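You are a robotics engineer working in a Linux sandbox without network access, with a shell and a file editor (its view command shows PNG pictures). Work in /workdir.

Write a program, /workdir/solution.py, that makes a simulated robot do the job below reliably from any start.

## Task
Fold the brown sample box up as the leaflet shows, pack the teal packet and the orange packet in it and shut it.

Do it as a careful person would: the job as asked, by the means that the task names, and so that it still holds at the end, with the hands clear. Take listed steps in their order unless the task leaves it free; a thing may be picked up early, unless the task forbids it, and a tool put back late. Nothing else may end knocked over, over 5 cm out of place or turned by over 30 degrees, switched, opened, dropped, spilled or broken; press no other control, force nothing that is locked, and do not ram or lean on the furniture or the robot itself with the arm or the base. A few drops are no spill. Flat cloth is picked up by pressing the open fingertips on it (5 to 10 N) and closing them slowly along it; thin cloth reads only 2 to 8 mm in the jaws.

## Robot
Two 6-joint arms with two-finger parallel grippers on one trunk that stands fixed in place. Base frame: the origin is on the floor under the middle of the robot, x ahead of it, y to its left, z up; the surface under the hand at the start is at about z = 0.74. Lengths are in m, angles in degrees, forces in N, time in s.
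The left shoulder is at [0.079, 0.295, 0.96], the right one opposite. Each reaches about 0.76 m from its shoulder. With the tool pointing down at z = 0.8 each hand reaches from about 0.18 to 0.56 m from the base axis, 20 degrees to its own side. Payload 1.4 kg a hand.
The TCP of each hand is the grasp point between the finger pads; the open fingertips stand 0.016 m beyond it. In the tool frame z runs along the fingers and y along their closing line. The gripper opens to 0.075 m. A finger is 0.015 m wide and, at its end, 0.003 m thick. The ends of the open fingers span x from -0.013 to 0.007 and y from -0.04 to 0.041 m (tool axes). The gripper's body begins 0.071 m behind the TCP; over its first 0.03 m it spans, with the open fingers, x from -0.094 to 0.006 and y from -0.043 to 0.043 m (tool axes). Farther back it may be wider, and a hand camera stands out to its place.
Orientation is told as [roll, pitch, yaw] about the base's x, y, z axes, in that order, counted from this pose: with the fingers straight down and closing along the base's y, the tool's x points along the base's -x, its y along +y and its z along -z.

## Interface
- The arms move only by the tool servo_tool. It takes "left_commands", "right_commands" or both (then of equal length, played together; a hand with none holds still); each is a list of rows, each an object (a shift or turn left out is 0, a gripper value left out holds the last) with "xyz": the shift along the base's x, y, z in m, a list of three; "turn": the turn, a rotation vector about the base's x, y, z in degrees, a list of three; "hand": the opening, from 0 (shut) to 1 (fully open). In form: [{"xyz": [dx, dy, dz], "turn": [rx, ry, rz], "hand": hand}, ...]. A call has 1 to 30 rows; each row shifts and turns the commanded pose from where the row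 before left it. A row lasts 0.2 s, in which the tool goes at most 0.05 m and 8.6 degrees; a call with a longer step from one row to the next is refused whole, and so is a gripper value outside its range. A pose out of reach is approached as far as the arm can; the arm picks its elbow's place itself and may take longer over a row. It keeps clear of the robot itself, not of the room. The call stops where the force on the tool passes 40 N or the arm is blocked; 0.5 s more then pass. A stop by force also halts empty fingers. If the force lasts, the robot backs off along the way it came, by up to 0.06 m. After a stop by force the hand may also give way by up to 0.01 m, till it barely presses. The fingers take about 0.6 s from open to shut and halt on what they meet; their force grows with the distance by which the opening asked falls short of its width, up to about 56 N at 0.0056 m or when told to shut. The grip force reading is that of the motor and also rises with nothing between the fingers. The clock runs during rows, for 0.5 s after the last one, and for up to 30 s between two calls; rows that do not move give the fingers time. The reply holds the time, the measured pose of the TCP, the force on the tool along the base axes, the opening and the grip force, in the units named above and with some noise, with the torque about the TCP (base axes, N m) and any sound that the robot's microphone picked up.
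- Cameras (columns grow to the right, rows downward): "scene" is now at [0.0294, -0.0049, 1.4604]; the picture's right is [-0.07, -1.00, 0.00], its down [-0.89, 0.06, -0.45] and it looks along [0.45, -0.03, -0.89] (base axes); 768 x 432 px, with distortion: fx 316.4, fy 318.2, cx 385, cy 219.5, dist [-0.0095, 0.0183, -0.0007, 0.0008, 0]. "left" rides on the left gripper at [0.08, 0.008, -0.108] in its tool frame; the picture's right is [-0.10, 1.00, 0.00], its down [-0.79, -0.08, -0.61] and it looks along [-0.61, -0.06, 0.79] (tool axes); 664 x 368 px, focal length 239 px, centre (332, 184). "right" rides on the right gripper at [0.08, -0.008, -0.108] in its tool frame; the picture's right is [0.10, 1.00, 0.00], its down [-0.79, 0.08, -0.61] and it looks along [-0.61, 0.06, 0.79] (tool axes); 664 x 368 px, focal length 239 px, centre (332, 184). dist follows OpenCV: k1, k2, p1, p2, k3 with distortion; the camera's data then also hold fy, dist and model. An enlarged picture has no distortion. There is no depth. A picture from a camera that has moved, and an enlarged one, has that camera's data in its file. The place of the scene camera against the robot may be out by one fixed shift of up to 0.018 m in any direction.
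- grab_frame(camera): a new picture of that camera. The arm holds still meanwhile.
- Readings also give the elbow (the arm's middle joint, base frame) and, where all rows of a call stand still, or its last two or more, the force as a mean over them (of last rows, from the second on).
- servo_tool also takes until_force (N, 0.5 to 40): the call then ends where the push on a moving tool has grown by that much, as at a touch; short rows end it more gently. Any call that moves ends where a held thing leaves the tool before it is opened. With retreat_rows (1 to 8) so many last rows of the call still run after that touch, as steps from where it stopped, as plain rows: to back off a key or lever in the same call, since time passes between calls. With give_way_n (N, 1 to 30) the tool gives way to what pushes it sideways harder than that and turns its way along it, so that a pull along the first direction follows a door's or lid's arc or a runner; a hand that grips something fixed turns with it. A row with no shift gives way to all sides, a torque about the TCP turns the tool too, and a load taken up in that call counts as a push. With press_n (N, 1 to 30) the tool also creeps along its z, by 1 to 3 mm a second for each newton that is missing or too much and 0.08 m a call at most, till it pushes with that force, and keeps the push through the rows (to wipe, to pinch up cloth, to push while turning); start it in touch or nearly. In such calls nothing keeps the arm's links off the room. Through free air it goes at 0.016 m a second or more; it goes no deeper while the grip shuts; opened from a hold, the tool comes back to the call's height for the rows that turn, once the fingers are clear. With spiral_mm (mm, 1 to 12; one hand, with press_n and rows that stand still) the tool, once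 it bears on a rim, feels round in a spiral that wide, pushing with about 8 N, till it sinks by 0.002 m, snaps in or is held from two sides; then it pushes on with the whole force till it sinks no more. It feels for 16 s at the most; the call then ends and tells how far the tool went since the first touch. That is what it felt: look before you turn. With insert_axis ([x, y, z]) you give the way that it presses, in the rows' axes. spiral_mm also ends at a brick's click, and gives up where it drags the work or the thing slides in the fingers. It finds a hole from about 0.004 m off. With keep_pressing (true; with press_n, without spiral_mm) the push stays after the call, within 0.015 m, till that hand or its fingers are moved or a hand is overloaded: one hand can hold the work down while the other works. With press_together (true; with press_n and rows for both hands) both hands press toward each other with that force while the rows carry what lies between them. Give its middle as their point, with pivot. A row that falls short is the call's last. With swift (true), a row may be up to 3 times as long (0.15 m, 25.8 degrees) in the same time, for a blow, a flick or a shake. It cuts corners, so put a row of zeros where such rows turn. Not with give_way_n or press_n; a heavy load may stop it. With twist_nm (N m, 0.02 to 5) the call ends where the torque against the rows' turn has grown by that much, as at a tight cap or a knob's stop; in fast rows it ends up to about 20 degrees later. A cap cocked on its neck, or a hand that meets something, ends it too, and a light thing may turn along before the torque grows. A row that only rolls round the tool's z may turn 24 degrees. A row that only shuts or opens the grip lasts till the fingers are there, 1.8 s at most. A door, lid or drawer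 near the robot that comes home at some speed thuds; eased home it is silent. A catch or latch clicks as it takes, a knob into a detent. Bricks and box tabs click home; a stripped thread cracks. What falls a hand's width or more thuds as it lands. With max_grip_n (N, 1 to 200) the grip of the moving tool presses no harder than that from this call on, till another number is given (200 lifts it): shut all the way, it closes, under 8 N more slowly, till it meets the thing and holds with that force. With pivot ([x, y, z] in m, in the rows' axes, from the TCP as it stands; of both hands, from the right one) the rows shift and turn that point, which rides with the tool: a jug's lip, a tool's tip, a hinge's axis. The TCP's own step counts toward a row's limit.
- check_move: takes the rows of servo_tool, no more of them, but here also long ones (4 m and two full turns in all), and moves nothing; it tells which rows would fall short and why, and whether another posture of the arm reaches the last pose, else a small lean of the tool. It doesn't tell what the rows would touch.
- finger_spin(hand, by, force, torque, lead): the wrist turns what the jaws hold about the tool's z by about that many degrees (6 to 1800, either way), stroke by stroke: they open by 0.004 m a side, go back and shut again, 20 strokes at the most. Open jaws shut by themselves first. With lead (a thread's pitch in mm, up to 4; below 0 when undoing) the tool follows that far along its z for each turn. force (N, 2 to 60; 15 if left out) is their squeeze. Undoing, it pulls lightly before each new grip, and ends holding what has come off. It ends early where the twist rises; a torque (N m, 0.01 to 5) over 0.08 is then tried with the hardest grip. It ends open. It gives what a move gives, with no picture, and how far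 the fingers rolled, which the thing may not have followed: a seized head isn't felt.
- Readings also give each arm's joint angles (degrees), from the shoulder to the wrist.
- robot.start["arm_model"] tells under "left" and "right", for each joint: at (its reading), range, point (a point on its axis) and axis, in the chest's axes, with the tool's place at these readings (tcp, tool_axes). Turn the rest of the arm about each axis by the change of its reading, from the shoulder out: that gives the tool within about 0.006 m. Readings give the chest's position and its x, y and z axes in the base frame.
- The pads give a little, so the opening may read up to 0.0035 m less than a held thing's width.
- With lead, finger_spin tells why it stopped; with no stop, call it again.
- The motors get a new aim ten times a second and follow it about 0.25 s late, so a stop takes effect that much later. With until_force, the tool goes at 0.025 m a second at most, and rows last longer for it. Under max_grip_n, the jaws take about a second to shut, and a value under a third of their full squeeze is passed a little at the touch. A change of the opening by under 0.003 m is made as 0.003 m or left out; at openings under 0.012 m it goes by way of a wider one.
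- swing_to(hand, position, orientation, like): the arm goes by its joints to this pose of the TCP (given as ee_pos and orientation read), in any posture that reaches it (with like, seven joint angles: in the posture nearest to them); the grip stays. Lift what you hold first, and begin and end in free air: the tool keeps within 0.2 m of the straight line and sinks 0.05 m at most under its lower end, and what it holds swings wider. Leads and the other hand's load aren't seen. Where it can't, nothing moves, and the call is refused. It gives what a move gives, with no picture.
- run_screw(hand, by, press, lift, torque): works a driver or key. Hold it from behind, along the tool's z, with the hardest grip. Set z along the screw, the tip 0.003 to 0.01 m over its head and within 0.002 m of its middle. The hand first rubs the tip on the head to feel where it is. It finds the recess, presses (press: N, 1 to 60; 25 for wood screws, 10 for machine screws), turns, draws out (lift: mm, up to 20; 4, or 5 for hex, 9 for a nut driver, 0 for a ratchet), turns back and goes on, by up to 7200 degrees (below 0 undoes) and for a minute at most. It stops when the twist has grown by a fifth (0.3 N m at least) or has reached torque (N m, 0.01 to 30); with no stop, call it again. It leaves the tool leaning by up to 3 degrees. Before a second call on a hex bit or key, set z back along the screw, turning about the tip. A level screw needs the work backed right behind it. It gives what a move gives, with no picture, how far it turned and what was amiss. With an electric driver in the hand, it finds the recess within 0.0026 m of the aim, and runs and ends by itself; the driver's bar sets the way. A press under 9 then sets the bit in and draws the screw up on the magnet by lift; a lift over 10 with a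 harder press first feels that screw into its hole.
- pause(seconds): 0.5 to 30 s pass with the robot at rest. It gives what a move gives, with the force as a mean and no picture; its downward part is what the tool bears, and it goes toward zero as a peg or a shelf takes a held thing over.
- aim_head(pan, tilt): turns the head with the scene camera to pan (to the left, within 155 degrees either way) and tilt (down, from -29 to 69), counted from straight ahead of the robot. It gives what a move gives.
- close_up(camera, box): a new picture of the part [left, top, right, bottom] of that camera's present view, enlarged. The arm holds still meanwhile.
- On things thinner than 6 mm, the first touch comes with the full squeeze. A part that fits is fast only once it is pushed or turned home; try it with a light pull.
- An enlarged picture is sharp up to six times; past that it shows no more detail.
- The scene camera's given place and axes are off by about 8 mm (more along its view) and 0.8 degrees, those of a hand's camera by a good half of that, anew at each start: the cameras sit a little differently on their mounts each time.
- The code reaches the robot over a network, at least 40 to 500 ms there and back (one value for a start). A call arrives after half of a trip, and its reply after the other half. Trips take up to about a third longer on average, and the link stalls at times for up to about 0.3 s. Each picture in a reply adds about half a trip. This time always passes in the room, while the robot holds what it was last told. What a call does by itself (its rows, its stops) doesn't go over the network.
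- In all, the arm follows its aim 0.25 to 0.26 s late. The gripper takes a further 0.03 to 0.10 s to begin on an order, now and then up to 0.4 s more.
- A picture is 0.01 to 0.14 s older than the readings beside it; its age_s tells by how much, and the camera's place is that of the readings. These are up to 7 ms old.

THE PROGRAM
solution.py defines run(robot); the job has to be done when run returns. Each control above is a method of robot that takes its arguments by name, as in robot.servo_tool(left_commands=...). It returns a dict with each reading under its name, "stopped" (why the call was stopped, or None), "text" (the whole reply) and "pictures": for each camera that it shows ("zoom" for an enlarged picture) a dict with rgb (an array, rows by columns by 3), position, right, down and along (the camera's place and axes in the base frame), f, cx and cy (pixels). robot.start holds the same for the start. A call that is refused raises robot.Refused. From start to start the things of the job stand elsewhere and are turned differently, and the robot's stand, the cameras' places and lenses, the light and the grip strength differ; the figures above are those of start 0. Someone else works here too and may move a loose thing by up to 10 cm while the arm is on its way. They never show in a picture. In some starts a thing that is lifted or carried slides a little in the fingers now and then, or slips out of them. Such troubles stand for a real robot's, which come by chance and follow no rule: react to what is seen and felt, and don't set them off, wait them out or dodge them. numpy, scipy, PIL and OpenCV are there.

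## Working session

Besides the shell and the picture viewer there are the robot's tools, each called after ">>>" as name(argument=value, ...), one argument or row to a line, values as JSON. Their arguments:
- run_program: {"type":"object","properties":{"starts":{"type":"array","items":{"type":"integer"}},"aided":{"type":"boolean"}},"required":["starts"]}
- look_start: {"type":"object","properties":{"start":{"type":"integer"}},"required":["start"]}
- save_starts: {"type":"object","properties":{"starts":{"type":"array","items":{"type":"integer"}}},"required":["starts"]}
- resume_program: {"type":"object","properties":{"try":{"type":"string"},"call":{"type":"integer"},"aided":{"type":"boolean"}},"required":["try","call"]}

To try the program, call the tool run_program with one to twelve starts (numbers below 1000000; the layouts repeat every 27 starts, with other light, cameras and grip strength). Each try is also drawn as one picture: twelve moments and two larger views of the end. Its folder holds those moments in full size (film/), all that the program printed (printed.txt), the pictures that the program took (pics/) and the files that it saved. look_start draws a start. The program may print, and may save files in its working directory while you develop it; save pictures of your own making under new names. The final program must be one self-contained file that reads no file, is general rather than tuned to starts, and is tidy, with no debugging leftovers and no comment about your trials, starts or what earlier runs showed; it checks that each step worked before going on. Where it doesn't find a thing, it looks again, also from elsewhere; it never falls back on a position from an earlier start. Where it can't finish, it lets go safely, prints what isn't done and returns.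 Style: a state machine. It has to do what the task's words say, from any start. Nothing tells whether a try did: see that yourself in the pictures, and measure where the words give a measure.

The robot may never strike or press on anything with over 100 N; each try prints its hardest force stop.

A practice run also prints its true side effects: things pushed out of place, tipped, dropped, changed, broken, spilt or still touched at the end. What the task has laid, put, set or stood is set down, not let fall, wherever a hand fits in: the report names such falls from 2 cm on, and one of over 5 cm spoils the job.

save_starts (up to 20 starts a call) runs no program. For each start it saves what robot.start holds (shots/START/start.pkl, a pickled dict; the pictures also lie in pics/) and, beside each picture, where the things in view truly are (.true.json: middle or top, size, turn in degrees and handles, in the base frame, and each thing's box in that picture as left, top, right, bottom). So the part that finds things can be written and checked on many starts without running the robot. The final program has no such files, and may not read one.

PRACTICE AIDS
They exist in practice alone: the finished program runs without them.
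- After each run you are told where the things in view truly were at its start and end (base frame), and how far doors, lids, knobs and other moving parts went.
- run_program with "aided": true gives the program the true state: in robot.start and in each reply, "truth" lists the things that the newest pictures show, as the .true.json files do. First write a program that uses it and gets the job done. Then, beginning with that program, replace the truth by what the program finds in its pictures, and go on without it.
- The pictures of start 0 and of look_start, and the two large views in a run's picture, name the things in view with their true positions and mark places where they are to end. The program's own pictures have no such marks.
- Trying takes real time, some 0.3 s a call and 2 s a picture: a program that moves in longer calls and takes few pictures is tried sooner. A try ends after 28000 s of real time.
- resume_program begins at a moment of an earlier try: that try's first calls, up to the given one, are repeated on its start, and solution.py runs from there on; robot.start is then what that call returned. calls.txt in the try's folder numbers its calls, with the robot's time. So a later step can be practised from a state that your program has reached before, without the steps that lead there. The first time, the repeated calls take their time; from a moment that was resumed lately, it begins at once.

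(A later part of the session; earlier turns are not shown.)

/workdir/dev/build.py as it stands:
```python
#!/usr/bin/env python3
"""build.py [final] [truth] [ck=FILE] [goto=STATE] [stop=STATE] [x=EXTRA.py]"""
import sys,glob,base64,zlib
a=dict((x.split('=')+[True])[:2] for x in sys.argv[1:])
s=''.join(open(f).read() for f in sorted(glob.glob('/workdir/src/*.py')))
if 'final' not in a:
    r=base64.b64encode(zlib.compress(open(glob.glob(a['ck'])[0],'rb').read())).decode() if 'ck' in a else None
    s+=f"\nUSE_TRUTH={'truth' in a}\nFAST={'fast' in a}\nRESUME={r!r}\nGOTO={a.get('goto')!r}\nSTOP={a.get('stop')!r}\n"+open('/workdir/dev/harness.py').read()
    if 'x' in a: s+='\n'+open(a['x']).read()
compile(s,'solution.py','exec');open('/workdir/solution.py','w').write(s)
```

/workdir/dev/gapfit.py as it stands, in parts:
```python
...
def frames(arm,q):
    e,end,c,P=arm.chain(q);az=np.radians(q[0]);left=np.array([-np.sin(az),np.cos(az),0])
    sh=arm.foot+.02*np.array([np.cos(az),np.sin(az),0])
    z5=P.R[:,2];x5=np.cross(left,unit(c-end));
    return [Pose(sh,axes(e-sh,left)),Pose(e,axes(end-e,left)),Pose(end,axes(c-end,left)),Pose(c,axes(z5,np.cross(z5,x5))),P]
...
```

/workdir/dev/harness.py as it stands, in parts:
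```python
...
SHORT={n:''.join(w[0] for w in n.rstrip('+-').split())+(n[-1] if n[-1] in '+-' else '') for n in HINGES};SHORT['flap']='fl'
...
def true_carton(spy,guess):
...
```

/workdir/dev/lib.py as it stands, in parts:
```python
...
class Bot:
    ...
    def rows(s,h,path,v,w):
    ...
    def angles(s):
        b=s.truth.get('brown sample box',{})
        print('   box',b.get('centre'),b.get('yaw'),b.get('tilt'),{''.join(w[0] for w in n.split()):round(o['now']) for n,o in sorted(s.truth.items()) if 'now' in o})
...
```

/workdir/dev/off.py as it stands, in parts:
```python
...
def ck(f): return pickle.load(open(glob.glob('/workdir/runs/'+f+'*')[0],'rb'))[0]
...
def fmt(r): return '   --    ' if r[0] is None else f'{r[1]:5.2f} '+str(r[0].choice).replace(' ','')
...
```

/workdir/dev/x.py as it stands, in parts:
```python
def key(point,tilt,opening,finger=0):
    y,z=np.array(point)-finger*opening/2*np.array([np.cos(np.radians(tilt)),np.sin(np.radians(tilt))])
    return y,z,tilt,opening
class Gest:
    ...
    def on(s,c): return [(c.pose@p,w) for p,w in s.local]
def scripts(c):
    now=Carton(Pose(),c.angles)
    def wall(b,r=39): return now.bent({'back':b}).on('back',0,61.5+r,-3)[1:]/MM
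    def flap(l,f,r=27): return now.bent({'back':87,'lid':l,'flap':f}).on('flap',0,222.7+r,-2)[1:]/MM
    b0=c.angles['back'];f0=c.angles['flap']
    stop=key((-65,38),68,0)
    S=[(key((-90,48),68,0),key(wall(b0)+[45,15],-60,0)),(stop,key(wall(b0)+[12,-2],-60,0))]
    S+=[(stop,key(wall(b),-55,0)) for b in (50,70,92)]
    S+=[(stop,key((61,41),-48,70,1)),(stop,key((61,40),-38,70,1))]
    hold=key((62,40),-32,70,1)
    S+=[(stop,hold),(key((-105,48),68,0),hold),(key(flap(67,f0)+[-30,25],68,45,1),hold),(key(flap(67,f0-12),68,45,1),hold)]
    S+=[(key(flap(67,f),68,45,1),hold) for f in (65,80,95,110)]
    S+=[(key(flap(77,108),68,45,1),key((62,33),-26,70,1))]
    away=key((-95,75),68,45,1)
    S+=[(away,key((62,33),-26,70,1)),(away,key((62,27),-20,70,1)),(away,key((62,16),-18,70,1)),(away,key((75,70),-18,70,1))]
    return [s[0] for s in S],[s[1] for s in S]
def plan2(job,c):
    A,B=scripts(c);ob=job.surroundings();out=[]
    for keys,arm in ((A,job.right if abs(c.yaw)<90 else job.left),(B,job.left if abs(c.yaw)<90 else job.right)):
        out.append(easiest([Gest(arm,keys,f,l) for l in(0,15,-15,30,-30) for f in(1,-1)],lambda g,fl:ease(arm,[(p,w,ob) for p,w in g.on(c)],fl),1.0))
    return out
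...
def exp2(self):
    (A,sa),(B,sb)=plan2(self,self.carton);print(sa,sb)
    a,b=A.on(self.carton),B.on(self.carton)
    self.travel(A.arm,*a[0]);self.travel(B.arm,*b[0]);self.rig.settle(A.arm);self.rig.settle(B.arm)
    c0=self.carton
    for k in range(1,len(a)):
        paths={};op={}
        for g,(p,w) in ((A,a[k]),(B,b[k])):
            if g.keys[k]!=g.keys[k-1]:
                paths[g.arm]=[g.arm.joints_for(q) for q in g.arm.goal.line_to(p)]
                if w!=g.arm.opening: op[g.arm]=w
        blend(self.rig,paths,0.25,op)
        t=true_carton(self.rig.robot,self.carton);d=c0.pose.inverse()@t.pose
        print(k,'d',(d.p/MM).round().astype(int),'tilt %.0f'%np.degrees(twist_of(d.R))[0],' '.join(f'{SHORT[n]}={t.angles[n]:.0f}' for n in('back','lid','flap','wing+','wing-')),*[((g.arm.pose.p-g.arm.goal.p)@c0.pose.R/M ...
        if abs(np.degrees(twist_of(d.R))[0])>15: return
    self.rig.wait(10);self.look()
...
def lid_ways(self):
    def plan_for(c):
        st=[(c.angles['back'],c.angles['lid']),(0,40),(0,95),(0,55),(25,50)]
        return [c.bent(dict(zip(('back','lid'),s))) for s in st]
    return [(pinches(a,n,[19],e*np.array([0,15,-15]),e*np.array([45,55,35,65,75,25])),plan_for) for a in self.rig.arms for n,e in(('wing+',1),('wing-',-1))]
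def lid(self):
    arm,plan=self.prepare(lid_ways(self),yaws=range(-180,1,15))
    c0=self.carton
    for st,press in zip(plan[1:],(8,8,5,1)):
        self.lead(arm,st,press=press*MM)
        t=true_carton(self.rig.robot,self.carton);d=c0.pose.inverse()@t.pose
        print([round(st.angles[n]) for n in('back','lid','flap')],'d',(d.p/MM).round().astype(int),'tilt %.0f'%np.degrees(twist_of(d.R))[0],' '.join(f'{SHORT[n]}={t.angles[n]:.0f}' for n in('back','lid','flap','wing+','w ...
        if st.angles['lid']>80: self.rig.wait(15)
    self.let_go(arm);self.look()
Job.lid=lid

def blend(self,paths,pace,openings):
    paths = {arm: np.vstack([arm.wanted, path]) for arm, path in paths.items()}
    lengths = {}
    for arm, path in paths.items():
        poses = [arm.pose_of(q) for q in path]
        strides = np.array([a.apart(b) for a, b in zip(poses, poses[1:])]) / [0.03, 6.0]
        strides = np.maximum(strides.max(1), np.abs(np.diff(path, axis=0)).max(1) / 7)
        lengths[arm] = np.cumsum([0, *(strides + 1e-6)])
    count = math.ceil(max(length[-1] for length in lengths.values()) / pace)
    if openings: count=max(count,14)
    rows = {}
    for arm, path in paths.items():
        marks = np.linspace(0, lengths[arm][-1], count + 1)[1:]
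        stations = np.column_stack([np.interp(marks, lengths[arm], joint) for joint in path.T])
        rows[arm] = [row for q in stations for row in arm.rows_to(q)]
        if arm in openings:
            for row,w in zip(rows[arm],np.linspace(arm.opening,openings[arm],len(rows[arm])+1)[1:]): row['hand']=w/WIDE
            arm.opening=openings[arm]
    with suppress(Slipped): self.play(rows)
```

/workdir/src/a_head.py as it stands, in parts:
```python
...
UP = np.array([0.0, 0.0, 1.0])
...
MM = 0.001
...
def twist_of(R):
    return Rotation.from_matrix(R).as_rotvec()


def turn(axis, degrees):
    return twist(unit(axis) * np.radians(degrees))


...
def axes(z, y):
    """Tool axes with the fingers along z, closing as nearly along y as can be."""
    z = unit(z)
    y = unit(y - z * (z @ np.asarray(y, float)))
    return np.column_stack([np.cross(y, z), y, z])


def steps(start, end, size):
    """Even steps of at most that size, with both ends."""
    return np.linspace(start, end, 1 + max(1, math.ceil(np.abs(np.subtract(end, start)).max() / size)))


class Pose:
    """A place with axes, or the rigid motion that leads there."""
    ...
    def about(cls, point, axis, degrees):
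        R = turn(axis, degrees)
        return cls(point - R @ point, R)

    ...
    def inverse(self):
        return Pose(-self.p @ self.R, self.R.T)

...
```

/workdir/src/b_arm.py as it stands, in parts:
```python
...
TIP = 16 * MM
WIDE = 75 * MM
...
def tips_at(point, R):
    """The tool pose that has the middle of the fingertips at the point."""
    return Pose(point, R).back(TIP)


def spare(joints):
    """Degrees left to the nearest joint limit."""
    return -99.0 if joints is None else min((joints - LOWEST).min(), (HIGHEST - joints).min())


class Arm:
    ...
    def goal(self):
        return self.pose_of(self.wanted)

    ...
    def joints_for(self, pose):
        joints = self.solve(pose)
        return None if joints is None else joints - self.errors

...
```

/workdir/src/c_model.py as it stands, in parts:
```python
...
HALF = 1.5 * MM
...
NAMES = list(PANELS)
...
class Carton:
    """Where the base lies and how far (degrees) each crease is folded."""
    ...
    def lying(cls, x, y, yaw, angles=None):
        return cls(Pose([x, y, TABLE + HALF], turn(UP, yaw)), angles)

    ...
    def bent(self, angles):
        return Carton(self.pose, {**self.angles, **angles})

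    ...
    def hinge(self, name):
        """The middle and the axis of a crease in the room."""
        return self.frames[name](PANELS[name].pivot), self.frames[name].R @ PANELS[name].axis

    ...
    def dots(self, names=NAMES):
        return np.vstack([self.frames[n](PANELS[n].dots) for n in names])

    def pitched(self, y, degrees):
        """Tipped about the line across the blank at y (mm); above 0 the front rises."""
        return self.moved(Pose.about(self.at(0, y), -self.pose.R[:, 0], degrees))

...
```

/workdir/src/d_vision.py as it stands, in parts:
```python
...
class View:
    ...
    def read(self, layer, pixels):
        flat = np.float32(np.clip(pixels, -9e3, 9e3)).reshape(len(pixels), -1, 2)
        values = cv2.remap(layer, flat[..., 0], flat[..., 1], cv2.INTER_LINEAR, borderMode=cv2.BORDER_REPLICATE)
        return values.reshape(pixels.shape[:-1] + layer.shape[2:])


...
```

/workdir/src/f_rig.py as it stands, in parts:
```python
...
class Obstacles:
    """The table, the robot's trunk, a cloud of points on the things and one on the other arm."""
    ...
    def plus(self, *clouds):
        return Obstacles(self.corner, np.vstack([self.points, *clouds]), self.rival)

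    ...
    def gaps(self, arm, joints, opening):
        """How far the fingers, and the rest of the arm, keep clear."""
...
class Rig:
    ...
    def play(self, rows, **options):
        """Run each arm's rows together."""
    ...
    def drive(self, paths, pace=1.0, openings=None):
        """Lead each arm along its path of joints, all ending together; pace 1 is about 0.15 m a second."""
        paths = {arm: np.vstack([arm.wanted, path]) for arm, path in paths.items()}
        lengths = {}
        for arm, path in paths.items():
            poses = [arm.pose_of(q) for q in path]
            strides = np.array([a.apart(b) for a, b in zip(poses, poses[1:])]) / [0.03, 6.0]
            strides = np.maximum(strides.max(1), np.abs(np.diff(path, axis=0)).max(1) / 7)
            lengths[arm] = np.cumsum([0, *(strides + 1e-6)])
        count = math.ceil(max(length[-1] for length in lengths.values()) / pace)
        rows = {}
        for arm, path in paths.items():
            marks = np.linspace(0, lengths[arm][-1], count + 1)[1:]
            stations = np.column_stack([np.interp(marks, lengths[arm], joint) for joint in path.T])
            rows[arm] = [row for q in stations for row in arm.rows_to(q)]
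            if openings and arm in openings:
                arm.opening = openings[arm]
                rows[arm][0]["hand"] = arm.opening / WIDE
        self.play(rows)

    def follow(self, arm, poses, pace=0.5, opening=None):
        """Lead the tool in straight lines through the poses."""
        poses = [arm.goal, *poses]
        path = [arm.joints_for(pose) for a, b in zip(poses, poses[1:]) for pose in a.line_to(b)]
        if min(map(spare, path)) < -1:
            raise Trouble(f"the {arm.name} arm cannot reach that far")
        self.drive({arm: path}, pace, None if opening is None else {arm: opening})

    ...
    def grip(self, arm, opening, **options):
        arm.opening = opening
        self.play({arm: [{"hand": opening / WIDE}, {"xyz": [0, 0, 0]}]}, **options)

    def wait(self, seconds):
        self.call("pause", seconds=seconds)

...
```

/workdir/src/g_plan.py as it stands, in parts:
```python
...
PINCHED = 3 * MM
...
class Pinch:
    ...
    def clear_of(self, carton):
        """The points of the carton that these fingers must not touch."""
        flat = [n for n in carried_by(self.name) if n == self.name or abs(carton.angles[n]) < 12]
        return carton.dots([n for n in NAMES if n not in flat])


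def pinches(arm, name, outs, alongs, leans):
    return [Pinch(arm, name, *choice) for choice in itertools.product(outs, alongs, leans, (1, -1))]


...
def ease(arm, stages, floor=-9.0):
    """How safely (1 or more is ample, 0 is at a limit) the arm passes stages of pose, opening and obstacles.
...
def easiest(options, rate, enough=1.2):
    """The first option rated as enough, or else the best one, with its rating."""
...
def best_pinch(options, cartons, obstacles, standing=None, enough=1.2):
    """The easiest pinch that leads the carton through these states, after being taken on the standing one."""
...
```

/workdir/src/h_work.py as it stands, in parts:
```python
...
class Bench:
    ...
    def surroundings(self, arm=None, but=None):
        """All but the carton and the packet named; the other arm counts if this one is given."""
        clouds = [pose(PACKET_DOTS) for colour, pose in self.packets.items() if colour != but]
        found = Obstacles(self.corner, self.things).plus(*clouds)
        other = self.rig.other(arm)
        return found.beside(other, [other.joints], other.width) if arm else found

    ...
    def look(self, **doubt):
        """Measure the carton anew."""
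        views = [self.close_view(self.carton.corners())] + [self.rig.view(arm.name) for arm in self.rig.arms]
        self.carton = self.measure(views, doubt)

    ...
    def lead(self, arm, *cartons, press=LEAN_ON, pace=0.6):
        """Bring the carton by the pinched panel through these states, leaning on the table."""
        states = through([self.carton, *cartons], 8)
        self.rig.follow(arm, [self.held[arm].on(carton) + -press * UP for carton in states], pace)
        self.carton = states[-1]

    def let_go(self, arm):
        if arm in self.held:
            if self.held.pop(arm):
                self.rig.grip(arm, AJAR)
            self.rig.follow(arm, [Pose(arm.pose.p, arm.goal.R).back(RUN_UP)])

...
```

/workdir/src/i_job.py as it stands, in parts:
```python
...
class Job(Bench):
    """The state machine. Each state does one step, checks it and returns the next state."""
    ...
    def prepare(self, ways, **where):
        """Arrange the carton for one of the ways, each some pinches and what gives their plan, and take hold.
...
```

>>> resume_program(
  try="054_start0",
  call=557,
  aided=true,
)

```text
start 0: the program ran to its end; ended at 1571 s after 27 calls; force stops 0; side effects: sample box is still touched; sample box front is still touched; picture: runs/055_start0/film.png
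truly, at the start (base frame, m): brown sample box middle [0.386, -0.034, 0.741], turned -114.0 degrees; teal packet middle [0.317, 0.179, 0.749], turned -1.0 degrees; brown sample box inside top [0.388, -0.035, 0.743], turned -114.0 degrees; orange packet middle [0.532, 0.175, 0.749], turned -48.0 degrees; brown sample box right side middle [0.348, -0.122, 0.741], turned to -0.0 degrees (shut 90.0, open 0.0); brown sample box right front ear middle [0.268, -0.086, 0.741], turned to -0.0 degrees (shut 90.0, open 0.0); spool of white cord middle [0.45, 0.31, 0.763], turned 180.0 degrees; brown sample box front wall middle [0.308, 0.0, 0.741], turned to -0.0 degrees (shut 90.0, open 0.0); brown sample box wall top middle [0.283, 0.011, 0.741], turned to -0.0 degrees (shut 90.0, open 0.0); brown sample box right back ear middle [0.426, -0.156, 0.741], turned to 0.0 degrees (shut 90.0, open 0.0); brown sample box inner wall middle [0.258, 0.022, 0.741], turned to 0.0 degrees (shut 90.0, open 0.0); brown sample box left front ear middle [0.345, 0.088, 0.741], turned to -0.0 degrees (shut 90.0, open 0.0); brown sample box back wall middle [0.465, -0.069, 0.741], turned to -0.0 degrees (shut 90.0, open 0.0); brown sample box left side middle [0.425, 0.053, 0.741], turned to -0.0 degrees (shut 90.0, open 0.0); brown sample box left back ear middle [0.503, 0.019, 0.741], turned to 0.0 degrees (shut 90.0, open 0.0); brown sample box right lid wing middle [0.507, -0.18, 0.741], turned to 0.0 degrees (shut 90.0, open 0.0)
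truly, at the end (base frame, m): brown sample box middle [0.395, -0.061, 0.819], turned -22.0 degrees; teal packet middle [0.317, 0.179, 0.749], turned -1.0 degrees; brown sample box inside top [0.395, -0.062, 0.821], turned -22.0 degrees; orange packet middle [0.532, 0.175, 0.749], turned -48.0 degrees; brown sample box wall top middle [0.36, -0.124, 0.794], turned to 81.1 degrees (shut 90.0, open 0.0); brown sample box front wall middle [0.362, -0.104, 0.78], turned to 89.5 degrees (shut 90.0, open 0.0); brown sample box inner wall middle [0.365, -0.103, 0.786], turned to 97.9 degrees (shut 90.0, open 0.0); brown sample box left front ear middle [0.327, -0.088, 0.797], turned to 89.6 degrees (shut 90.0, open 0.0); brown sample box back wall middle [0.43, -0.042, 0.892], turned to 28.2 degrees (shut 90.0, open 0.0); brown sample box left back ear middle [0.378, -0.046, 0.894], turned to 89.1 degrees (shut 90.0, open 0.0); brown sample box right back ear middle [0.456, -0.077, 0.864], turned to 89.0 degrees (shut 90.0, open 0.0); brown sample box left side middle [0.328, -0.057, 0.855], turned to 89.6 degrees (shut 90.0, open 0.0); brown sample box right side middle [0.453, -0.107, 0.806], turned to 89.6 degrees (shut 90.0, open 0.0); brown sample box lid middle [0.437, -0.086, 0.954], turned to 44.6 degrees (shut 90.0, open 0.0); brown sample box left lid wing middle [0.367, -0.073, 0.968], turned to 80.9 degrees (shut 90.0, open 0.0); brown sample box right lid wing middle [0.488, -0.122, 0.921], turned to 84.6 degrees (shut 90.0, open 0.0)
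truly, parts that move: brown sample box right side turns from 90 (shut) to 0 (open) degrees: -0 at the start, -0 to 89.7 on the way, 89.6 at the end; brown sample box right front ear turns from 90 (shut) to 0 (open) degrees: -0 at the start, -0 to -0 on the way, -0 at the end; brown sample box front wall turns from 90 (shut) to 0 (open) degrees: -0 at the start, -0 to 89.5 on the way, 89.5 at the end; brown sample box wall top turns from 90 (shut) to 0 (open) degrees: -0 at the start, -0 to 81.1 on the way, 81.1 at the end; brown sample box right back ear turns from 90 (shut) to 0 (open) degrees: 0 at the start, 0 to 89.1 on the way, 89 at the end; brown sample box inner wall turns from 90 (shut) to 0 (open) degrees: 0 at the start, 0 to 98.2 on the way, 97.9 at the end; brown sample box left front ear turns from 90 (shut) to 0 (open) degrees: -0 at the start, -0 to 89.6 on the way, 89.6 at the end; brown sample box back wall turns from 90 (shut) to 0 (open) degrees: -0 at the start, -0 to 44.4 on the way, 28.2 at the end
 [557] look d=0mm (0.395,-0.068,0.741) yaw -42.6 tilt 0.0 s+=90 fe+=90 be+=89 s-=90 fe-=90 be-=89 f=90 t=81 i=98 b=25 l=48 fl=49 w+=85 w-=81
 [557 t=1513] arrange (array([ 0.38 , -0.061]), -30) 0.98 
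 [557 t=1513] pinch right side+ 1.71 (23, 0, -15, 1) 
 [560] look d=0mm (0.395,-0.068,0.741) yaw -42.6 tilt 0.0 s+=90 fe+=90 be+=89 s-=90 fe-=90 be-=89 f=90 t=81 i=98 b=25 l=48 fl=49 w+=85 w-=81
   ?? settle right left 4.2mm 0.6deg [ 0.   0.   0.4  0.2  0.  -0.1]
 [572] look d=3mm (0.382,-0.062,0.741) yaw -30.7 tilt 0.0 s+=90 fe+=90 be+=89 s-=90 fe-=90 be-=89 f=90 t=81 i=98 b=25 l=47 fl=49 w+=85 w-=81
=== 572 t=1543 exp2
0.9791676435744888 1.1172854571525985
1 d [1 7 0] tilt 0 b=25 l=47 fl=49 w+=85 w-=81 [ 0 -1  0] [-2  0  0]
2 d [6 8 2] tilt 2 b=44 l=46 fl=49 w+=85 w-=81 [ 0 -1  0] [-1  4 -3]
3 d [ 6 13 13] tilt 10 b=39 l=46 fl=49 w+=85 w-=81 [ 0 -1  0] [-1  5 -3]
4 d [ 9  9 28] tilt 7 b=44 l=45 fl=49 w+=85 w-=81 [ 0 -1  0] [ 0  8 -3]
5 d [11  7 78] tilt 59 b=28 l=45 fl=49 w+=85 w-=81 [ 0 -1 -1] [-2  2 -2]
=== 584 t=1571 end
```

```bash
cd /workdir; python3 - <<'EOF'
s=open('dev/x.py').read()
a=s.index('    b0=c.angles');b=s.index("    S+=[(stop,hold)")
s=s[:a]+'''    b0=c.angles['back'];f0=c.angles['flap'];l0=c.angles['lid']
    def lid(b,l,s): return now.bent({'back':b,'lid':l}).on('lid',0,109.6+s,-3)[1:]/MM
    stop=key((-67,38),68,0)
    S=[(key((-90,48),68,0),key(lid(b0,l0,42)+[40,20],-55,70,-1)),(stop,key(lid(b0,l0,42)+[12,0],-55,70,-1))]
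    S+=[(stop,key(lid(b,l,s),t,70,-1)) for b,l,s,t in ((52,l0+7,40,-52),(70,l0+16,40,-48),(90,58,42,-45),(92,64,52,-36))]
    hold=key(lid(90,67,62),-31,70,-1)
'''+s[b:]
s=s.replace("key((62,33),-26,70,1)","key(lid(90,77,64),-26,70,-1)").replace("key((62,27),-20,70,1)","key(lid(90,88,66),-20,70,-1)").replace("key((62,16),-18,70,1)","key(lid(90,99,66),-18,70,-1)")
s=s.replace('''        st=[(c.angles['back'],c.angles['lid']),(0,40),(0,95),(0,55),(25,50)]
        return [c.bent(dict(zip(('back','lid'),s))) for s in st]''','''        b=c.angles['back']
        def tipped(l): return c.bent({'lid':l}).pitched(61.5,b)
        return [c,tipped(b),tipped(68),tipped(b),c.bent({'lid':34})]''')
s=s.replace("np.array([45,55,35,65,75,25])","np.array([45,30,60,15,0,75])")
s=s.replace("st.angles['lid']>80","st.angles['lid']>60").replace("    self.let_go(arm);self.look()\nJob.lid","    self.let_go(arm);self.look()\n    return self.exp\nJob.lid")
open('dev/x.py','w').write(s)
EOF
cat > dev/e1.py <<'EOF'
exec(open('/workdir/dev/off.py').read());exec(open('/workdir/dev/x.py').read())
job=ck('050_start0/ck_0537');ang=dict(job.carton.angles)
for yaw in list(range(-180,180,15)):
    c=Carton.lying(0.39,-0.06,yaw,ang);ob=Obstacles((0.208,-.18))
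    r=[best_pinch(o,p(c),ob,c) for o,p in lid_ways(job)]
    print(yaw,*[fmt(x) for x in r],[round(float(s),2) for _,s in plan2(job,c.bent({'lid':34}))])
EOF
python3 dev/e1.py;  python3 dev/build.py truth fast 'ck=runs/050_start0/ck_0537*' goto=lid x=dev/x.py
```

```text
-180    --        --      1.45 (19,0,60,-1)  1.45 (19,0,-60,1) [1.79, 2.0]
-165    --        --      1.45 (19,0,60,-1)  1.37 (19,0,-60,1) [1.87, 2.0]
-150    --        --      0.60 (19,15,60,-1)    --     [0.66, 2.0]
-135    --        --     -0.39 (19,-15,30,1)    --     [-0.68, -1.0]
-120    --        --     -0.39 (19,-15,30,1)    --     [-1.0, -1.0]
-105    --        --     -0.39 (19,-15,30,1)    --     [-1.0, -1.0]
-90    --        --     -0.79 (19,0,30,1)    --     [-1.0, -1.0]
-75    --     -0.77 (19,0,-30,-1)    --        --     [-1.0, -1.0]
-60    --     -0.38 (19,15,-30,-1)    --        --     [-1.0, -1.0]
-45    --      0.38 (19,15,-45,1)    --        --     [-0.68, 0.18]
-30    --      1.45 (19,0,-60,1)    --        --     [1.02, 1.44]
-15    --      1.45 (19,0,-60,1)    --     -0.38 (19,15,-30,-1) [1.91, 1.52]
0  0.73 (19,15,75,-1)  1.45 (19,0,-60,1)    --     -0.38 (19,15,-30,-1) [1.91, 1.78]
15  0.73 (19,15,75,-1)  1.45 (19,0,-60,1)    --     -0.38 (19,15,-30,-1) [1.74, -0.31]
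30  0.73 (19,15,75,-1) -0.39 (19,-15,-60,1)    --     -0.77 (19,0,-30,-1) [1.32, -0.16]
45  1.45 (19,0,60,-1)    --     -0.33 (19,-15,45,-1)    --     [-0.18, -1.0]
60 -0.39 (19,15,60,-1)    --      0.41 (19,-15,45,-1)    --     [-1.0, -1.0]
75    --        --        --        --     [-1.0, -1.0]
90    --        --        --        --     [-1.0, -1.0]
105    --        --        --        --     [-1.0, -1.0]
120    --        --        --      0.38 (19,15,-45,1) [-1.0, -1.0]
135    --        --        --      1.45 (19,0,-60,1) [1.22, -1.0]
150 -0.39 (19,-15,30,1)    --     -0.04 (19,-15,45,-1)  1.45 (19,0,-60,1) [1.74, 2.0]
165    --        --      1.45 (19,0,60,-1)  1.45 (19,0,-60,1) [1.91, 2.0]
```

>>> resume_program(
  try="050_start0",
  call=537,
  aided=true,
)

```text
start 0: the program ran to its end; ended at 1591 s after 56 calls; force stops 0; side effects: sample box roll is still touched; picture: runs/056_start0/film.png
truly, at the start (base frame, m): brown sample box middle [0.386, -0.034, 0.741], turned -114.0 degrees; teal packet middle [0.317, 0.179, 0.749], turned -1.0 degrees; brown sample box inside top [0.388, -0.035, 0.743], turned -114.0 degrees; orange packet middle [0.532, 0.175, 0.749], turned -48.0 degrees; brown sample box right side middle [0.348, -0.122, 0.741], turned to -0.0 degrees (shut 90.0, open 0.0); brown sample box right front ear middle [0.268, -0.086, 0.741], turned to -0.0 degrees (shut 90.0, open 0.0); spool of white cord middle [0.45, 0.31, 0.763], turned 180.0 degrees; brown sample box front wall middle [0.308, 0.0, 0.741], turned to -0.0 degrees (shut 90.0, open 0.0); brown sample box wall top middle [0.283, 0.011, 0.741], turned to -0.0 degrees (shut 90.0, open 0.0); brown sample box right back ear middle [0.426, -0.156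, 0.741], turned to 0.0 degrees (shut 90.0, open 0.0); brown sample box inner wall middle [0.258, 0.022, 0.741], turned to 0.0 degrees (shut 90.0, open 0.0); brown sample box left front ear middle [0.345, 0.088, 0.741], turned to -0.0 degrees (shut 90.0, open 0.0); brown sample box back wall middle [0.465, -0.069, 0.741], turned to -0.0 degrees (shut 90.0, open 0.0); brown sample box left side middle [0.425, 0.053, 0.741], turned to -0.0 degrees (shut 90.0, open 0.0); brown sample box left back ear middle [0.503, 0.019, 0.741], turned to 0.0 degrees (shut 90.0, open 0.0); brown sample box right lid wing middle [0.507, -0.18, 0.741], turned to 0.0 degrees (shut 90.0, open 0.0)
truly, at the end (base frame, m): brown sample box middle [0.362, -0.145, 0.783], turned -33.0 degrees; teal packet middle [0.317, 0.179, 0.749], turned -1.0 degrees; brown sample box inside top [0.362, -0.145, 0.786], turned -33.0 degrees; orange packet middle [0.532, 0.175, 0.749], turned -48.0 degrees; brown sample box inner wall middle [0.331, -0.193, 0.764], turned to 96.0 degrees (shut 90.0, open 0.0); brown sample box left side middle [0.293, -0.12, 0.802], turned to 88.9 degrees (shut 90.0, open 0.0); brown sample box wall top middle [0.321, -0.209, 0.778], turned to 83.1 degrees (shut 90.0, open 0.0); brown sample box front wall middle [0.329, -0.197, 0.758], turned to 89.4 degrees (shut 90.0, open 0.0); brown sample box left front ear middle [0.294, -0.172, 0.762], turned to 89.6 degrees (shut 90.0, open 0.0); brown sample box left back ear middle [0.339, -0.1, 0.842], turned to 89.8 degrees (shut 90.0, open 0.0); brown sample box back wall middle [0.386, -0.11, 0.85], turned to 52.4 degrees (shut 90.0, open 0.0); brown sample box right back ear middle [0.415, -0.148, 0.84], turned to 89.8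 degrees (shut 90.0, open 0.0); brown sample box right side middle [0.414, -0.198, 0.8], turned to 89.7 degrees (shut 90.0, open 0.0); brown sample box lid middle [0.364, -0.147, 0.913], turned to 40.2 degrees (shut 90.0, open 0.0); brown sample box left lid wing middle [0.296, -0.12, 0.904], turned to 76.7 degrees (shut 90.0, open 0.0); brown sample box right lid wing middle [0.414, -0.196, 0.901], turned to 84.7 degrees (shut 90.0, open 0.0)
truly, parts that move: brown sample box right side turns from 90 (shut) to 0 (open) degrees: -0 at the start, -0 to 89.7 on the way, 89.7 at the end; brown sample box right front ear turns from 90 (shut) to 0 (open) degrees: -0 at the start, -0 to -0 on the way, -0 at the end; brown sample box front wall turns from 90 (shut) to 0 (open) degrees: -0 at the start, -0 to 90.6 on the way, 89.4 at the end; brown sample box wall top turns from 90 (shut) to 0 (open) degrees: -0 at the start, -0 to 83.1 on the way, 83.1 at the end; brown sample box right back ear turns from 90 (shut) to 0 (open) degrees: 0 at the start, 0 to 89.8 on the way, 89.8 at the end; brown sample box inner wall turns from 90 (shut) to 0 (open) degrees: 0 at the start, 0 to 98.2 on the way, 96 at the end; brown sample box left front ear turns from 90 (shut) to 0 (open) degrees: -0 at the start, -0 to 89.6 on the way, 89.6 at the end; brown sample box back wall turns from 90 (shut) to 0 (open) degrees: -0 at the start, -0 to 89.8 on the way, 52.4 at the end
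 [537 t=1464] arrange (array([ 0.38 , -0.061]), -30) 1.45 
 [537 t=1464] pinch right side+ 1.91 (23, 0, 0, 1) 
 [539] look d=0mm (0.385,-0.064,0.741) yaw -45.4 tilt 0.0 s+=90 fe+=90 be+=89 s-=90 fe-=90 be-=89 f=90 t=81 i=98 b=36 fl=49 w+=85 w-=83
 [548 t=1485] pinch left wing- 1.45 (19, 0, -60, 1) 
 [551] look d=7mm (0.387,-0.063,0.741) yaw -31.2 tilt 0.0 s+=90 fe+=90 be+=89 s-=90 fe-=90 be-=89 f=90 t=81 i=98 b=36 fl=49 w+=85 w-=83
[36, 36, 49] d [ 2 11 37] tilt -36 b=36 l=36 fl=49 w+=85 w-=84 [-1 -1  4]
[36, 68, 49] d [ 2 10 37] tilt -36 b=36 l=68 fl=49 w+=85 w-=84 [ 0 -1  7]
[36, 36, 49] d [ 4 12 37] tilt -36 b=36 l=36 fl=49 w+=85 w-=84 [0 0 2]
[36, 34, 49] d [8 1 3] tilt -2 b=36 l=36 fl=49 w+=85 w-=82 [ 2  1 -1]
 [567] look d=8mm (0.394,-0.066,0.741) yaw -29.9 tilt 0.0 s+=90 fe+=90 be+=89 s-=90 fe-=90 be-=89 f=90 t=81 i=98 b=37 l=36 fl=49 w+=85 w-=82
=== 567 t=1538 exp
 [567] look d=0mm (0.394,-0.066,0.741) yaw -29.9 tilt 0.0 s+=90 fe+=90 be+=89 s-=90 fe-=90 be-=89 f=90 t=81 i=98 b=37 l=36 fl=49 w+=85 w-=82
 [567] look d=0mm (0.394,-0.066,0.741) yaw -29.9 tilt 0.0 s+=90 fe+=90 be+=89 s-=90 fe-=90 be-=89 f=90 t=81 i=98 b=37 l=36 fl=49 w+=85 w-=82
=== 567 t=1538 exp2
1.3755328902762913 1.8988550672390112
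   ?? settle left left 4.3mm 0.4deg [ 0.1 -0.2 -0.6  0.5 -0.   0.2]
1 d [0 5 0] tilt 0 b=37 l=36 fl=49 w+=85 w-=82 [2 0 0] [-3  1  1]
2 d [0 5 0] tilt 0 b=56 l=39 fl=49 w+=85 w-=82 [2 0 0] [-3  2  0]
3 d [0 5 0] tilt 0 b=74 l=47 fl=49 w+=85 w-=82 [2 0 0] [-2  3  1]
4 d [4 4 0] tilt 0 b=86 l=46 fl=49 w+=85 w-=80 [3 0 0] [ 3 15  7]
5 d [9 3 0] tilt 0 b=88 l=44 fl=49 w+=85 w-=78 [3 0 0] [ 8 26  9]
6 d [13  3  1] tilt 1 b=90 l=43 fl=49 w+=85 w-=77 [ 2 -1  0] [13 30 11]
7 d [  9 -32   0] tilt 0 b=79 l=47 fl=49 w+=85 w-=77 [2 0 0] [10  8 14]
8 d [  9 -69   0] tilt 0 b=58 l=43 fl=49 w+=85 w-=77 [ 1 -1  1] [ 9  7 14]
9 d [  9 -70   0] tilt 0 b=58 l=43 fl=49 w+=85 w-=77 [ 1 -2  1] [ 9  7 14]
10 d [ 11 -68   0] tilt 0 b=59 l=43 fl=49 w+=85 w-=77 [3 2 8] [ 9  7 15]
11 d [ 12 -63   0] tilt 0 b=62 l=43 fl=49 w+=85 w-=77 [ 5  3 13] [ 9  6 15]
12 d [ 13 -56   0] tilt 0 b=67 l=43 fl=49 w+=85 w-=77 [ 6  4 18] [ 9  6 15]
13 d [ 12 -50   0] tilt 0 b=70 l=44 fl=49 w+=85 w-=77 [ 5  3 20] [ 9  6 15]
14 d [ 12 -49   0] tilt 0 b=74 l=51 fl=49 w+=85 w-=77 [ 2  5 40] [ 8  3 17]
15 d [ 12 -84  42] tilt 44 b=52 l=40 fl=49 w+=85 w-=77 [-2  1  6] [ 8  3 17]
=== 593 t=1591 end
```

```bash
cd /workdir; python3 - <<'EOF'
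s=open('src/f_rig.py').read()
old=s[s.index("            if openings and arm in openings:"):s.index("    def follow(")]
new='''            if openings and arm in openings:
                widths = steps(arm.opening, openings[arm], 6 * MM)
                for row, width in zip(np.linspace(0, len(rows[arm]) - 1, len(widths)).astype(int), widths):
                    rows[arm][row]["hand"] = width / WIDE
                arm.opening = openings[arm]
        self.play(rows)

'''
s=s.replace(old,new)
open('src/f_rig.py','w').write(s)
s=open('dev/x.py').read()
s=s.replace("blend(self.rig,paths,0.25,op)","with suppress(Slipped): self.rig.drive(paths,0.25,op)")
s=s[:s.index("def blend(")]
s+='''
def flattening(pinch, carton):
    """Poses and openings by which the outer fingertip, from this pinch, presses the panel flat on its parent."""
    name, first = pinch.name, carton.angles[pinch.name]
    stages = []
    for angle, hand in ((first + 4, first - 10), ((first + 150) / 2, 100), (160, 92), (178, 90)):
        state = carton.bent({name: angle})
        pose, inward = pinch.on(state), state.frames[name].R[:, 2]
        opening = 6 * MM + 22 * MM * math.sin(math.radians(angle - hand))
        tip = pose([0, 0, TIP]) - inward * HALF
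        stages.append((Pose.about(tip, state.hinge(name)[1], hand - angle) @ (pose + inward * (opening / 2 - HALF)), opening))
    return stages
def wing_way(self,name,arm,peak):
    end = -1 if name == "wing-" else 1
    def plan_for(c):
        flat=c.pitched(61.5,c.angles['back'])
        return [c.bent({name:max(20,c.angles[name])}),c.bent({name:max(60,c.angles[name])}),flat.bent({name:95}),flat.bent({name:peak})]
    return (pinches(arm, name, [22], -end * np.array([20, 5]), end * np.array([15, 0, 30, -15, 45, -30])),plan_for)
def wings(self):
    ways=[wing_way(self,n,a,115 if self.carton.angles[n]<35 else 135) for n in('wing+','wing-') if self.carton.angles[n]<87 for a in (self.right,self.left)]
    if not ways: return self.flap
    arm,plan=self.prepare(ways,yaws=range(-180,1,15))
    pinch=self.held[arm];c0=self.carton;last=plan[-1]
    for angle in np.arange(last.angles[pinch.name], 136, 2):
        if best_pinch([pinch], [plan[-1], last.bent({pinch.name: angle})], self.surroundings(arm))[1] < 0.05: break
        last = last.bent({pinch.name: angle})
    def say(w):
        t=true_carton(self.rig.robot,self.carton);d=c0.pose.inverse()@t.pose
        print(w,'d',(d.p/MM).round().astype(int),np.degrees(twist_of(d.R)).round(),' '.join(f'{SHORT[n]}={t.angles[n]:.0f}' for n in('back','lid','flap','wing+','wing-')),((arm.pose.p-arm.goal.p)@c0.pose.R/MM).round().astype(int),arm.width)
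    self.lead(arm,*plan[1:],last,press=6*MM);say(last.angles[pinch.name])
    st=flattening(pinch,last)
    for k,(p,w) in enumerate(st):
        with suppress(Slipped): self.rig.follow(arm,[p+-(6+2*k)*MM*UP],0.3,w)
        say(k)
    self.rig.wait(2)
    for p,w in st[-2::-1]:
        with suppress(Slipped): self.rig.follow(arm,[p+-3*MM*UP],0.4,w)
    say('back')
    self.rig.grip(arm,0.0)
    self.lead(arm,plan[2].bent({pinch.name:100}),plan[0].bent({pinch.name:100}),press=0);say('laid')
    self.let_go(arm);self.look()
    self.n_w=getattr(self,'n_w',0)+1
    return self.wings if self.n_w<4 else None
Job.wings=wings
'''
open('dev/x.py','w').write(s)
EOF
cat > dev/e1.py <<'EOF'
exec(open('/workdir/dev/off.py').read());exec(open('/workdir/dev/x.py').read())
job=ck('050_start0/ck_0366');ang=dict(job.carton.angles)
for w,peak in((0,115),(0,125),(56,135)):
  print(w,peak)
  for yaw in list(range(-180,1,15)):
    c=Carton.lying(0.39,-0.06,yaw,{**ang,'wing+':w,'wing-':w});ob=Obstacles((0.208,-.18))
    r=[best_pinch(o,p(c),ob,c) for o,p in [wing_way(job,n,a,peak) for n in('wing+','wing-') for a in(L,Rt)]]
    print(yaw,*[fmt(x) for x in r])
EOF
python3 dev/e1.py
```

```text
0 115
-180    --        --        --        --    
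-165    --        --        --        --    
-150    --      0.16 (22,-5,15,1)    --        --    
-135    --     -0.88 (22,-5,0,1)    --        --    
-120    --        --        --        --    
-105    --        --        --        --    
-90    --        --        --        --    
-75    --     -0.88 (22,-20,-30,1)    --        --    
-60    --        --        --        --    
-45    --        --        --        --    
-30    --        --     -0.68 (22,5,-15,-1)    --    
-15    --        --        --        --    
0    --        --        --        --    
0 125
-180    --        --        --        --    
-165    --        --        --        --    
-150    --        --        --        --    
-135    --        --        --        --    
-120    --        --        --        --    
-105    --        --        --        --    
-90    --        --        --        --    
-75    --     -0.88 (22,-20,-30,1)    --        --    
-60    --        --        --        --    
-45    --        --        --        --    
-30    --        --        --        --    
-15    --        --        --        --    
0    --        --        --        --    
56 135
-180    --     -0.37 (22,-5,30,1)    --        --    
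-165    --        --        --        --    
-150    --        --        --        --    
-135    --        --        --        --    
-120    --        --        --        --    
-105    --        --        --        --    
-90    --        --        --     -0.61 (22,20,30,-1)
-75    --     -0.62 (22,-20,-30,1)    --     -0.61 (22,20,30,-1)
-60    --     -0.62 (22,-20,-30,1)    --     -0.61 (22,20,30,-1)
-45    --     -0.62 (22,-20,-30,1)    --     -0.61 (22,20,30,-1)
-30    --     -0.62 (22,-20,-30,1)    --        --    
-15    --     -0.62 (22,-20,-30,1)    --        --    
0    --        --     -0.37 (22,20,-30,-1)    --    
```

```bash
cd /workdir; cat > dev/e1.py <<'EOF'
exec(open('/workdir/dev/off.py').read());exec(open('/workdir/dev/x.py').read())
job=ck('050_start0/ck_0366');ang=dict(job.carton.angles)
def way(name,arm,peak):
    end = -1 if name == "wing-" else 1
    def plan_for(c):
        flat=c.pitched(61.5,c.angles['back'])
        return [c.bent({name:max(20,c.angles[name])}),c.bent({name:max(60,c.angles[name])}),flat.bent({name:95}),flat.bent({name:peak})]
    return (pinches(arm, name, [22], -end * np.array([20, 5,-10]), end * np.array([15, 0, 30, -15, 45, -30,60,-45])),plan_for)
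for w,peak in((0,110),(56,125)):
 for x in(.38,.46):
  print(w,peak,x)
  for yaw in list(range(-180,180,15)):
    c=Carton.lying(x,-0.06,yaw,{**ang,'wing+':w,'wing-':w});ob=Obstacles((0.208,-.18))
    r=[best_pinch(o,p(c),ob,c) for o,p in [way(n,a,peak) for n in('wing+','wing-') for a in(L,Rt)]]
    if max(x[1] for x in r)>0: print(yaw,*[fmt(x) for x in r])
c=Carton.lying(.39,-0.06,-90,{**ang,'wing+':56,'wing-':56})
o,p=way('wing+',Rt,135);ob=Obstacles((0.208,-.18))
for pin in o[16:32]:
    out=[]
    for st in p(c):
        q=Rt.joints_for(pin.on(st));out.append('--' if q is None else f'{spare(q):.0f}/'+str((ob.plus(pin.clear_of(st)).gaps(Rt,q,PINCHED)*1e3).round()))
    print(pin.choice,*out)
EOF
python3 dev/e1.py
```

```text
0 110 0.38
-150    --      0.56 (22,10,30,1)    --        --    
-135    --      0.53 (22,-20,0,1)    --        --    
-105    --      0.94 (22,-20,-15,1)    --        --    
-90    --      0.54 (22,10,-15,1)    --        --    
-75    --      0.54 (22,10,-15,1)    --        --    
-30    --        --      0.66 (22,5,-30,-1)    --    
30  0.71 (22,10,45,-1)    --        --        --    
0 110 0.46
-180    --      0.01 (22,-5,45,1)    --        --    
-165    --      0.80 (22,10,30,1)    --        --    
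-15    --        --      1.38 (22,5,-30,-1)    --    
0    --        --      0.01 (22,5,-45,-1)    --    
45  1.47 (22,-20,45,-1)    --        --        --    
60  1.93 (22,10,30,-1)    --        --        --    
75  0.87 (22,10,15,-1)    --        --      1.67 (22,5,0,1)
90  0.32 (22,10,15,-1)    --        --      1.13 (22,5,0,1)
105  0.23 (22,-20,0,-1)    --        --      0.79 (22,-10,-15,1)
120    --        --        --      1.07 (22,-10,-45,1)
135    --        --        --      0.48 (22,-10,-60,1)
56 125 0.38
-165    --      0.61 (22,10,30,1)    --        --    
-15    --     -0.60 (22,-20,-30,1)  0.86 (22,5,-30,-1)    --    
45    --        --        --      0.11 (22,-10,15,1)
165    --        --        --      1.24 (22,20,-60,1)
56 125 0.46
-180    --      0.97 (22,10,30,1)    --        --    
0    --        --      1.41 (22,20,-30,-1)    --    
15    --        --      2.00 (22,20,-15,1)    --    
30    --        --      1.87 (22,20,-30,1)    --    
45  0.73 (22,-5,45,-1)    --      0.39 (22,-10,-45,1)    --    
60  1.20 (22,10,30,-1)    --        --      0.20 (22,-10,-15,-1)
75  0.46 (22,10,15,-1)    --        --      0.97 (22,5,0,1)
90  0.31 (22,10,15,-1)    --        --      0.31 (22,-10,-15,1)
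105    --        --        --      0.16 (22,-10,-15,1)
120    --        --        --      0.86 (22,-10,-30,1)
135    --      1.52 (22,10,30,-1)    --      0.32 (22,-10,-45,1)
150    --      2.00 (22,-20,15,-1)    --      1.24 (22,20,-60,1)
165    --      2.00 (22,-20,15,-1)    --        --    
(22, -5, 15, 1) 59/[19. 92.] 63/[19. 90.] -- --
(22, -5, 15, -1) -61/[17. 76.] -60/[17. 74.] -- --
(22, -5, 0, 1) 60/[22. 55.] 63/[22. 52.] -- --
(22, -5, 0, -1) -53/[22. 40.] -52/[22. 38.] -39/[21. 34.] --
(22, -5, 30, 1) 32/[18. 68.] 33/[18. 67.] -- --
(22, -5, 30, -1) -53/[15. 75.] -57/[15. 74.] -- --
(22, -5, -15, 1) 47/[17. 21.] 47/[17. 19.] 30/[16. 14.] --
(22, -5, -15, -1) -45/[17. 16.] -45/[15. 14.] -39/[ 9. 11.] -25/[5. 0.]
(22, -5, 45, 1) -- -- -- --
(22, -5, 45, -1) -46/[14. 60.] -51/[14. 60.] -- --
(22, -5, -30, 1) 16/[15.  7.] 18/[15.  6.] 65/[ 14. -12.] --
(22, -5, -30, -1) -39/[-4. -6.] -41/[-6. -9.] -41/[ -8. -13.] -38/[-13.  -6.]
(22, -5, 60, 1) -- -- -- --
(22, -5, 60, -1) -- -- -- --
(22, -5, -45, 1) -14/[ 14. -15.] -12/[ 14. -14.] 67/[ 13. -15.] 32/[  8. -15.]
(22, -5, -45, -1) -37/[-13. -14.] -39/[-13. -13.] -44/[-13. -26.] -59/[-13. -41.]
```

```bash
cd /workdir; python3 - <<'EOF'
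s=open('dev/x.py').read()
s=s[:s.index("def flattening(")]
s+='''
class Gesture:
    def __init__(self, arm, stages):
        self.arm, self.stages = arm, stages
    def on(self, carton):
        return [(carton.pose @ pose, opening) for pose, opening in self.stages]
def wing_press(arm, name, back, lean, flip):
    """One fingertip holds the lid on the table while the other folds the wing flat on it."""
    s = 1 if name == "wing+" else -1
    def stage(b, inset, high, opening, tilt):
        lid = Carton(Pose(), {"back": b})
        R = turn([1, 0, 0], lean) @ turn([0, 1, 0], -s * tilt) @ axes(-UP, [flip, 0, 0])
        tip = lid.on("lid", s * (67.2 - inset), 175, 1.5 + high)
        return tips_at(tip + R[:, 1] * flip * s * opening / 2 * MM, R), opening * MM
    down = [stage(back, 34, 50, 75, 8), stage(back, 34, 12, 75, 8), stage(back, 46, 3, 75, 8), stage(back / 2, 46, 0, 75, 8)]
    fold = [stage(0, 46, -10, w, t) for w, t in ((75, 8), (60, 22), (48, 30), (38, 33), (28, 28), (21, 10))]
    return Gesture(arm, down + fold)
def rate_press(job,g,c,floor=-9):
    flat=c.pitched(61.5,c.angles['back']);ob=job.surroundings()
    keep=[n for n in NAMES if n not in('lid',g.name)]
    a,b=ob.plus(c.dots(keep)),ob.plus(flat.dots(keep))
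    return ease(g.arm,[(p+(0 if k<4 else 12*MM)*UP,w,a if k<3 else b) for k,(p,w) in enumerate(g.on(c))],floor)
def presses(job,name,arm,c):
    out=[]
    for lean in (0,15,-15,30,-30,45):
        for flip in(1,-1):
            g=wing_press(arm,name,c.angles['back'],lean,flip);g.name=name;g.choice=(lean,flip);out.append(g)
    return out
'''
open('dev/x.py','w').write(s)
EOF
cat > dev/e1.py <<'EOF'
exec(open('/workdir/dev/off.py').read());exec(open('/workdir/dev/x.py').read())
job=ck('050_start0/ck_0366');ang=dict(job.carton.angles)
for x in(.38,.44):
  for yaw in list(range(-180,1,15)):
    c=Carton.lying(x,-0.06,yaw,{**ang,'wing+':63,'wing-':63})
    r=[easiest(presses(job,n,a,c),lambda g,fl:rate_press(job,g,c,fl)) for n in('wing+','wing-') for a in(L,Rt)]
    print(x,yaw,*[fmt(x) for x in r])
EOF
python3 dev/e1.py
```

```text
0.38 -180    --      1.58 (0,1)    --      1.58 (0,1)
0.38 -165    --      0.82 (0,1)    --      1.58 (0,1)
0.38 -150    --     -0.24 (30,-1)    --      1.58 (0,1)
0.38 -135    --     -0.54 (30,-1)    --      0.47 (0,-1)
0.38 -120    --        --        --      0.03 (15,-1)
0.38 -105    --        --        --      0.03 (15,-1)
0.38 -90    --        --        --     -0.35 (30,-1)
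0.38 -75    --     -0.35 (30,-1)    --     -0.35 (30,-1)
0.38 -60    --     -0.35 (30,-1)    --     -0.35 (30,-1)
0.38 -45 -0.35 (30,-1) -0.35 (30,-1)    --     -0.35 (30,-1)
0.38 -30  0.47 (0,-1) -0.35 (30,-1)    --     -0.35 (30,-1)
0.38 -15  0.47 (0,1) -0.35 (30,-1) -0.31 (0,-1)    --    
0.38 0  0.47 (0,1)  0.03 (15,-1)  0.47 (0,1)    --    
0.44 -180    --      0.55 (0,-1)    --      1.58 (0,1)
0.44 -165    --        --        --      1.58 (0,1)
0.44 -150    --        --        --      1.58 (0,1)
0.44 -135    --        --        --      0.03 (0,1)
0.44 -120    --        --        --     -0.35 (30,-1)
0.44 -105    --        --        --     -0.35 (30,-1)
0.44 -90    --        --        --     -0.35 (30,-1)
0.44 -75    --        --        --        --    
0.44 -60    --        --        --        --    
0.44 -45    --        --        --        --    
0.44 -30    --     -0.35 (30,-1)    --        --    
0.44 -15  0.47 (0,-1) -0.35 (30,-1)    --        --    
0.44 0  0.47 (0,1) -0.35 (30,-1) -0.06 (-15,1)    --    
```

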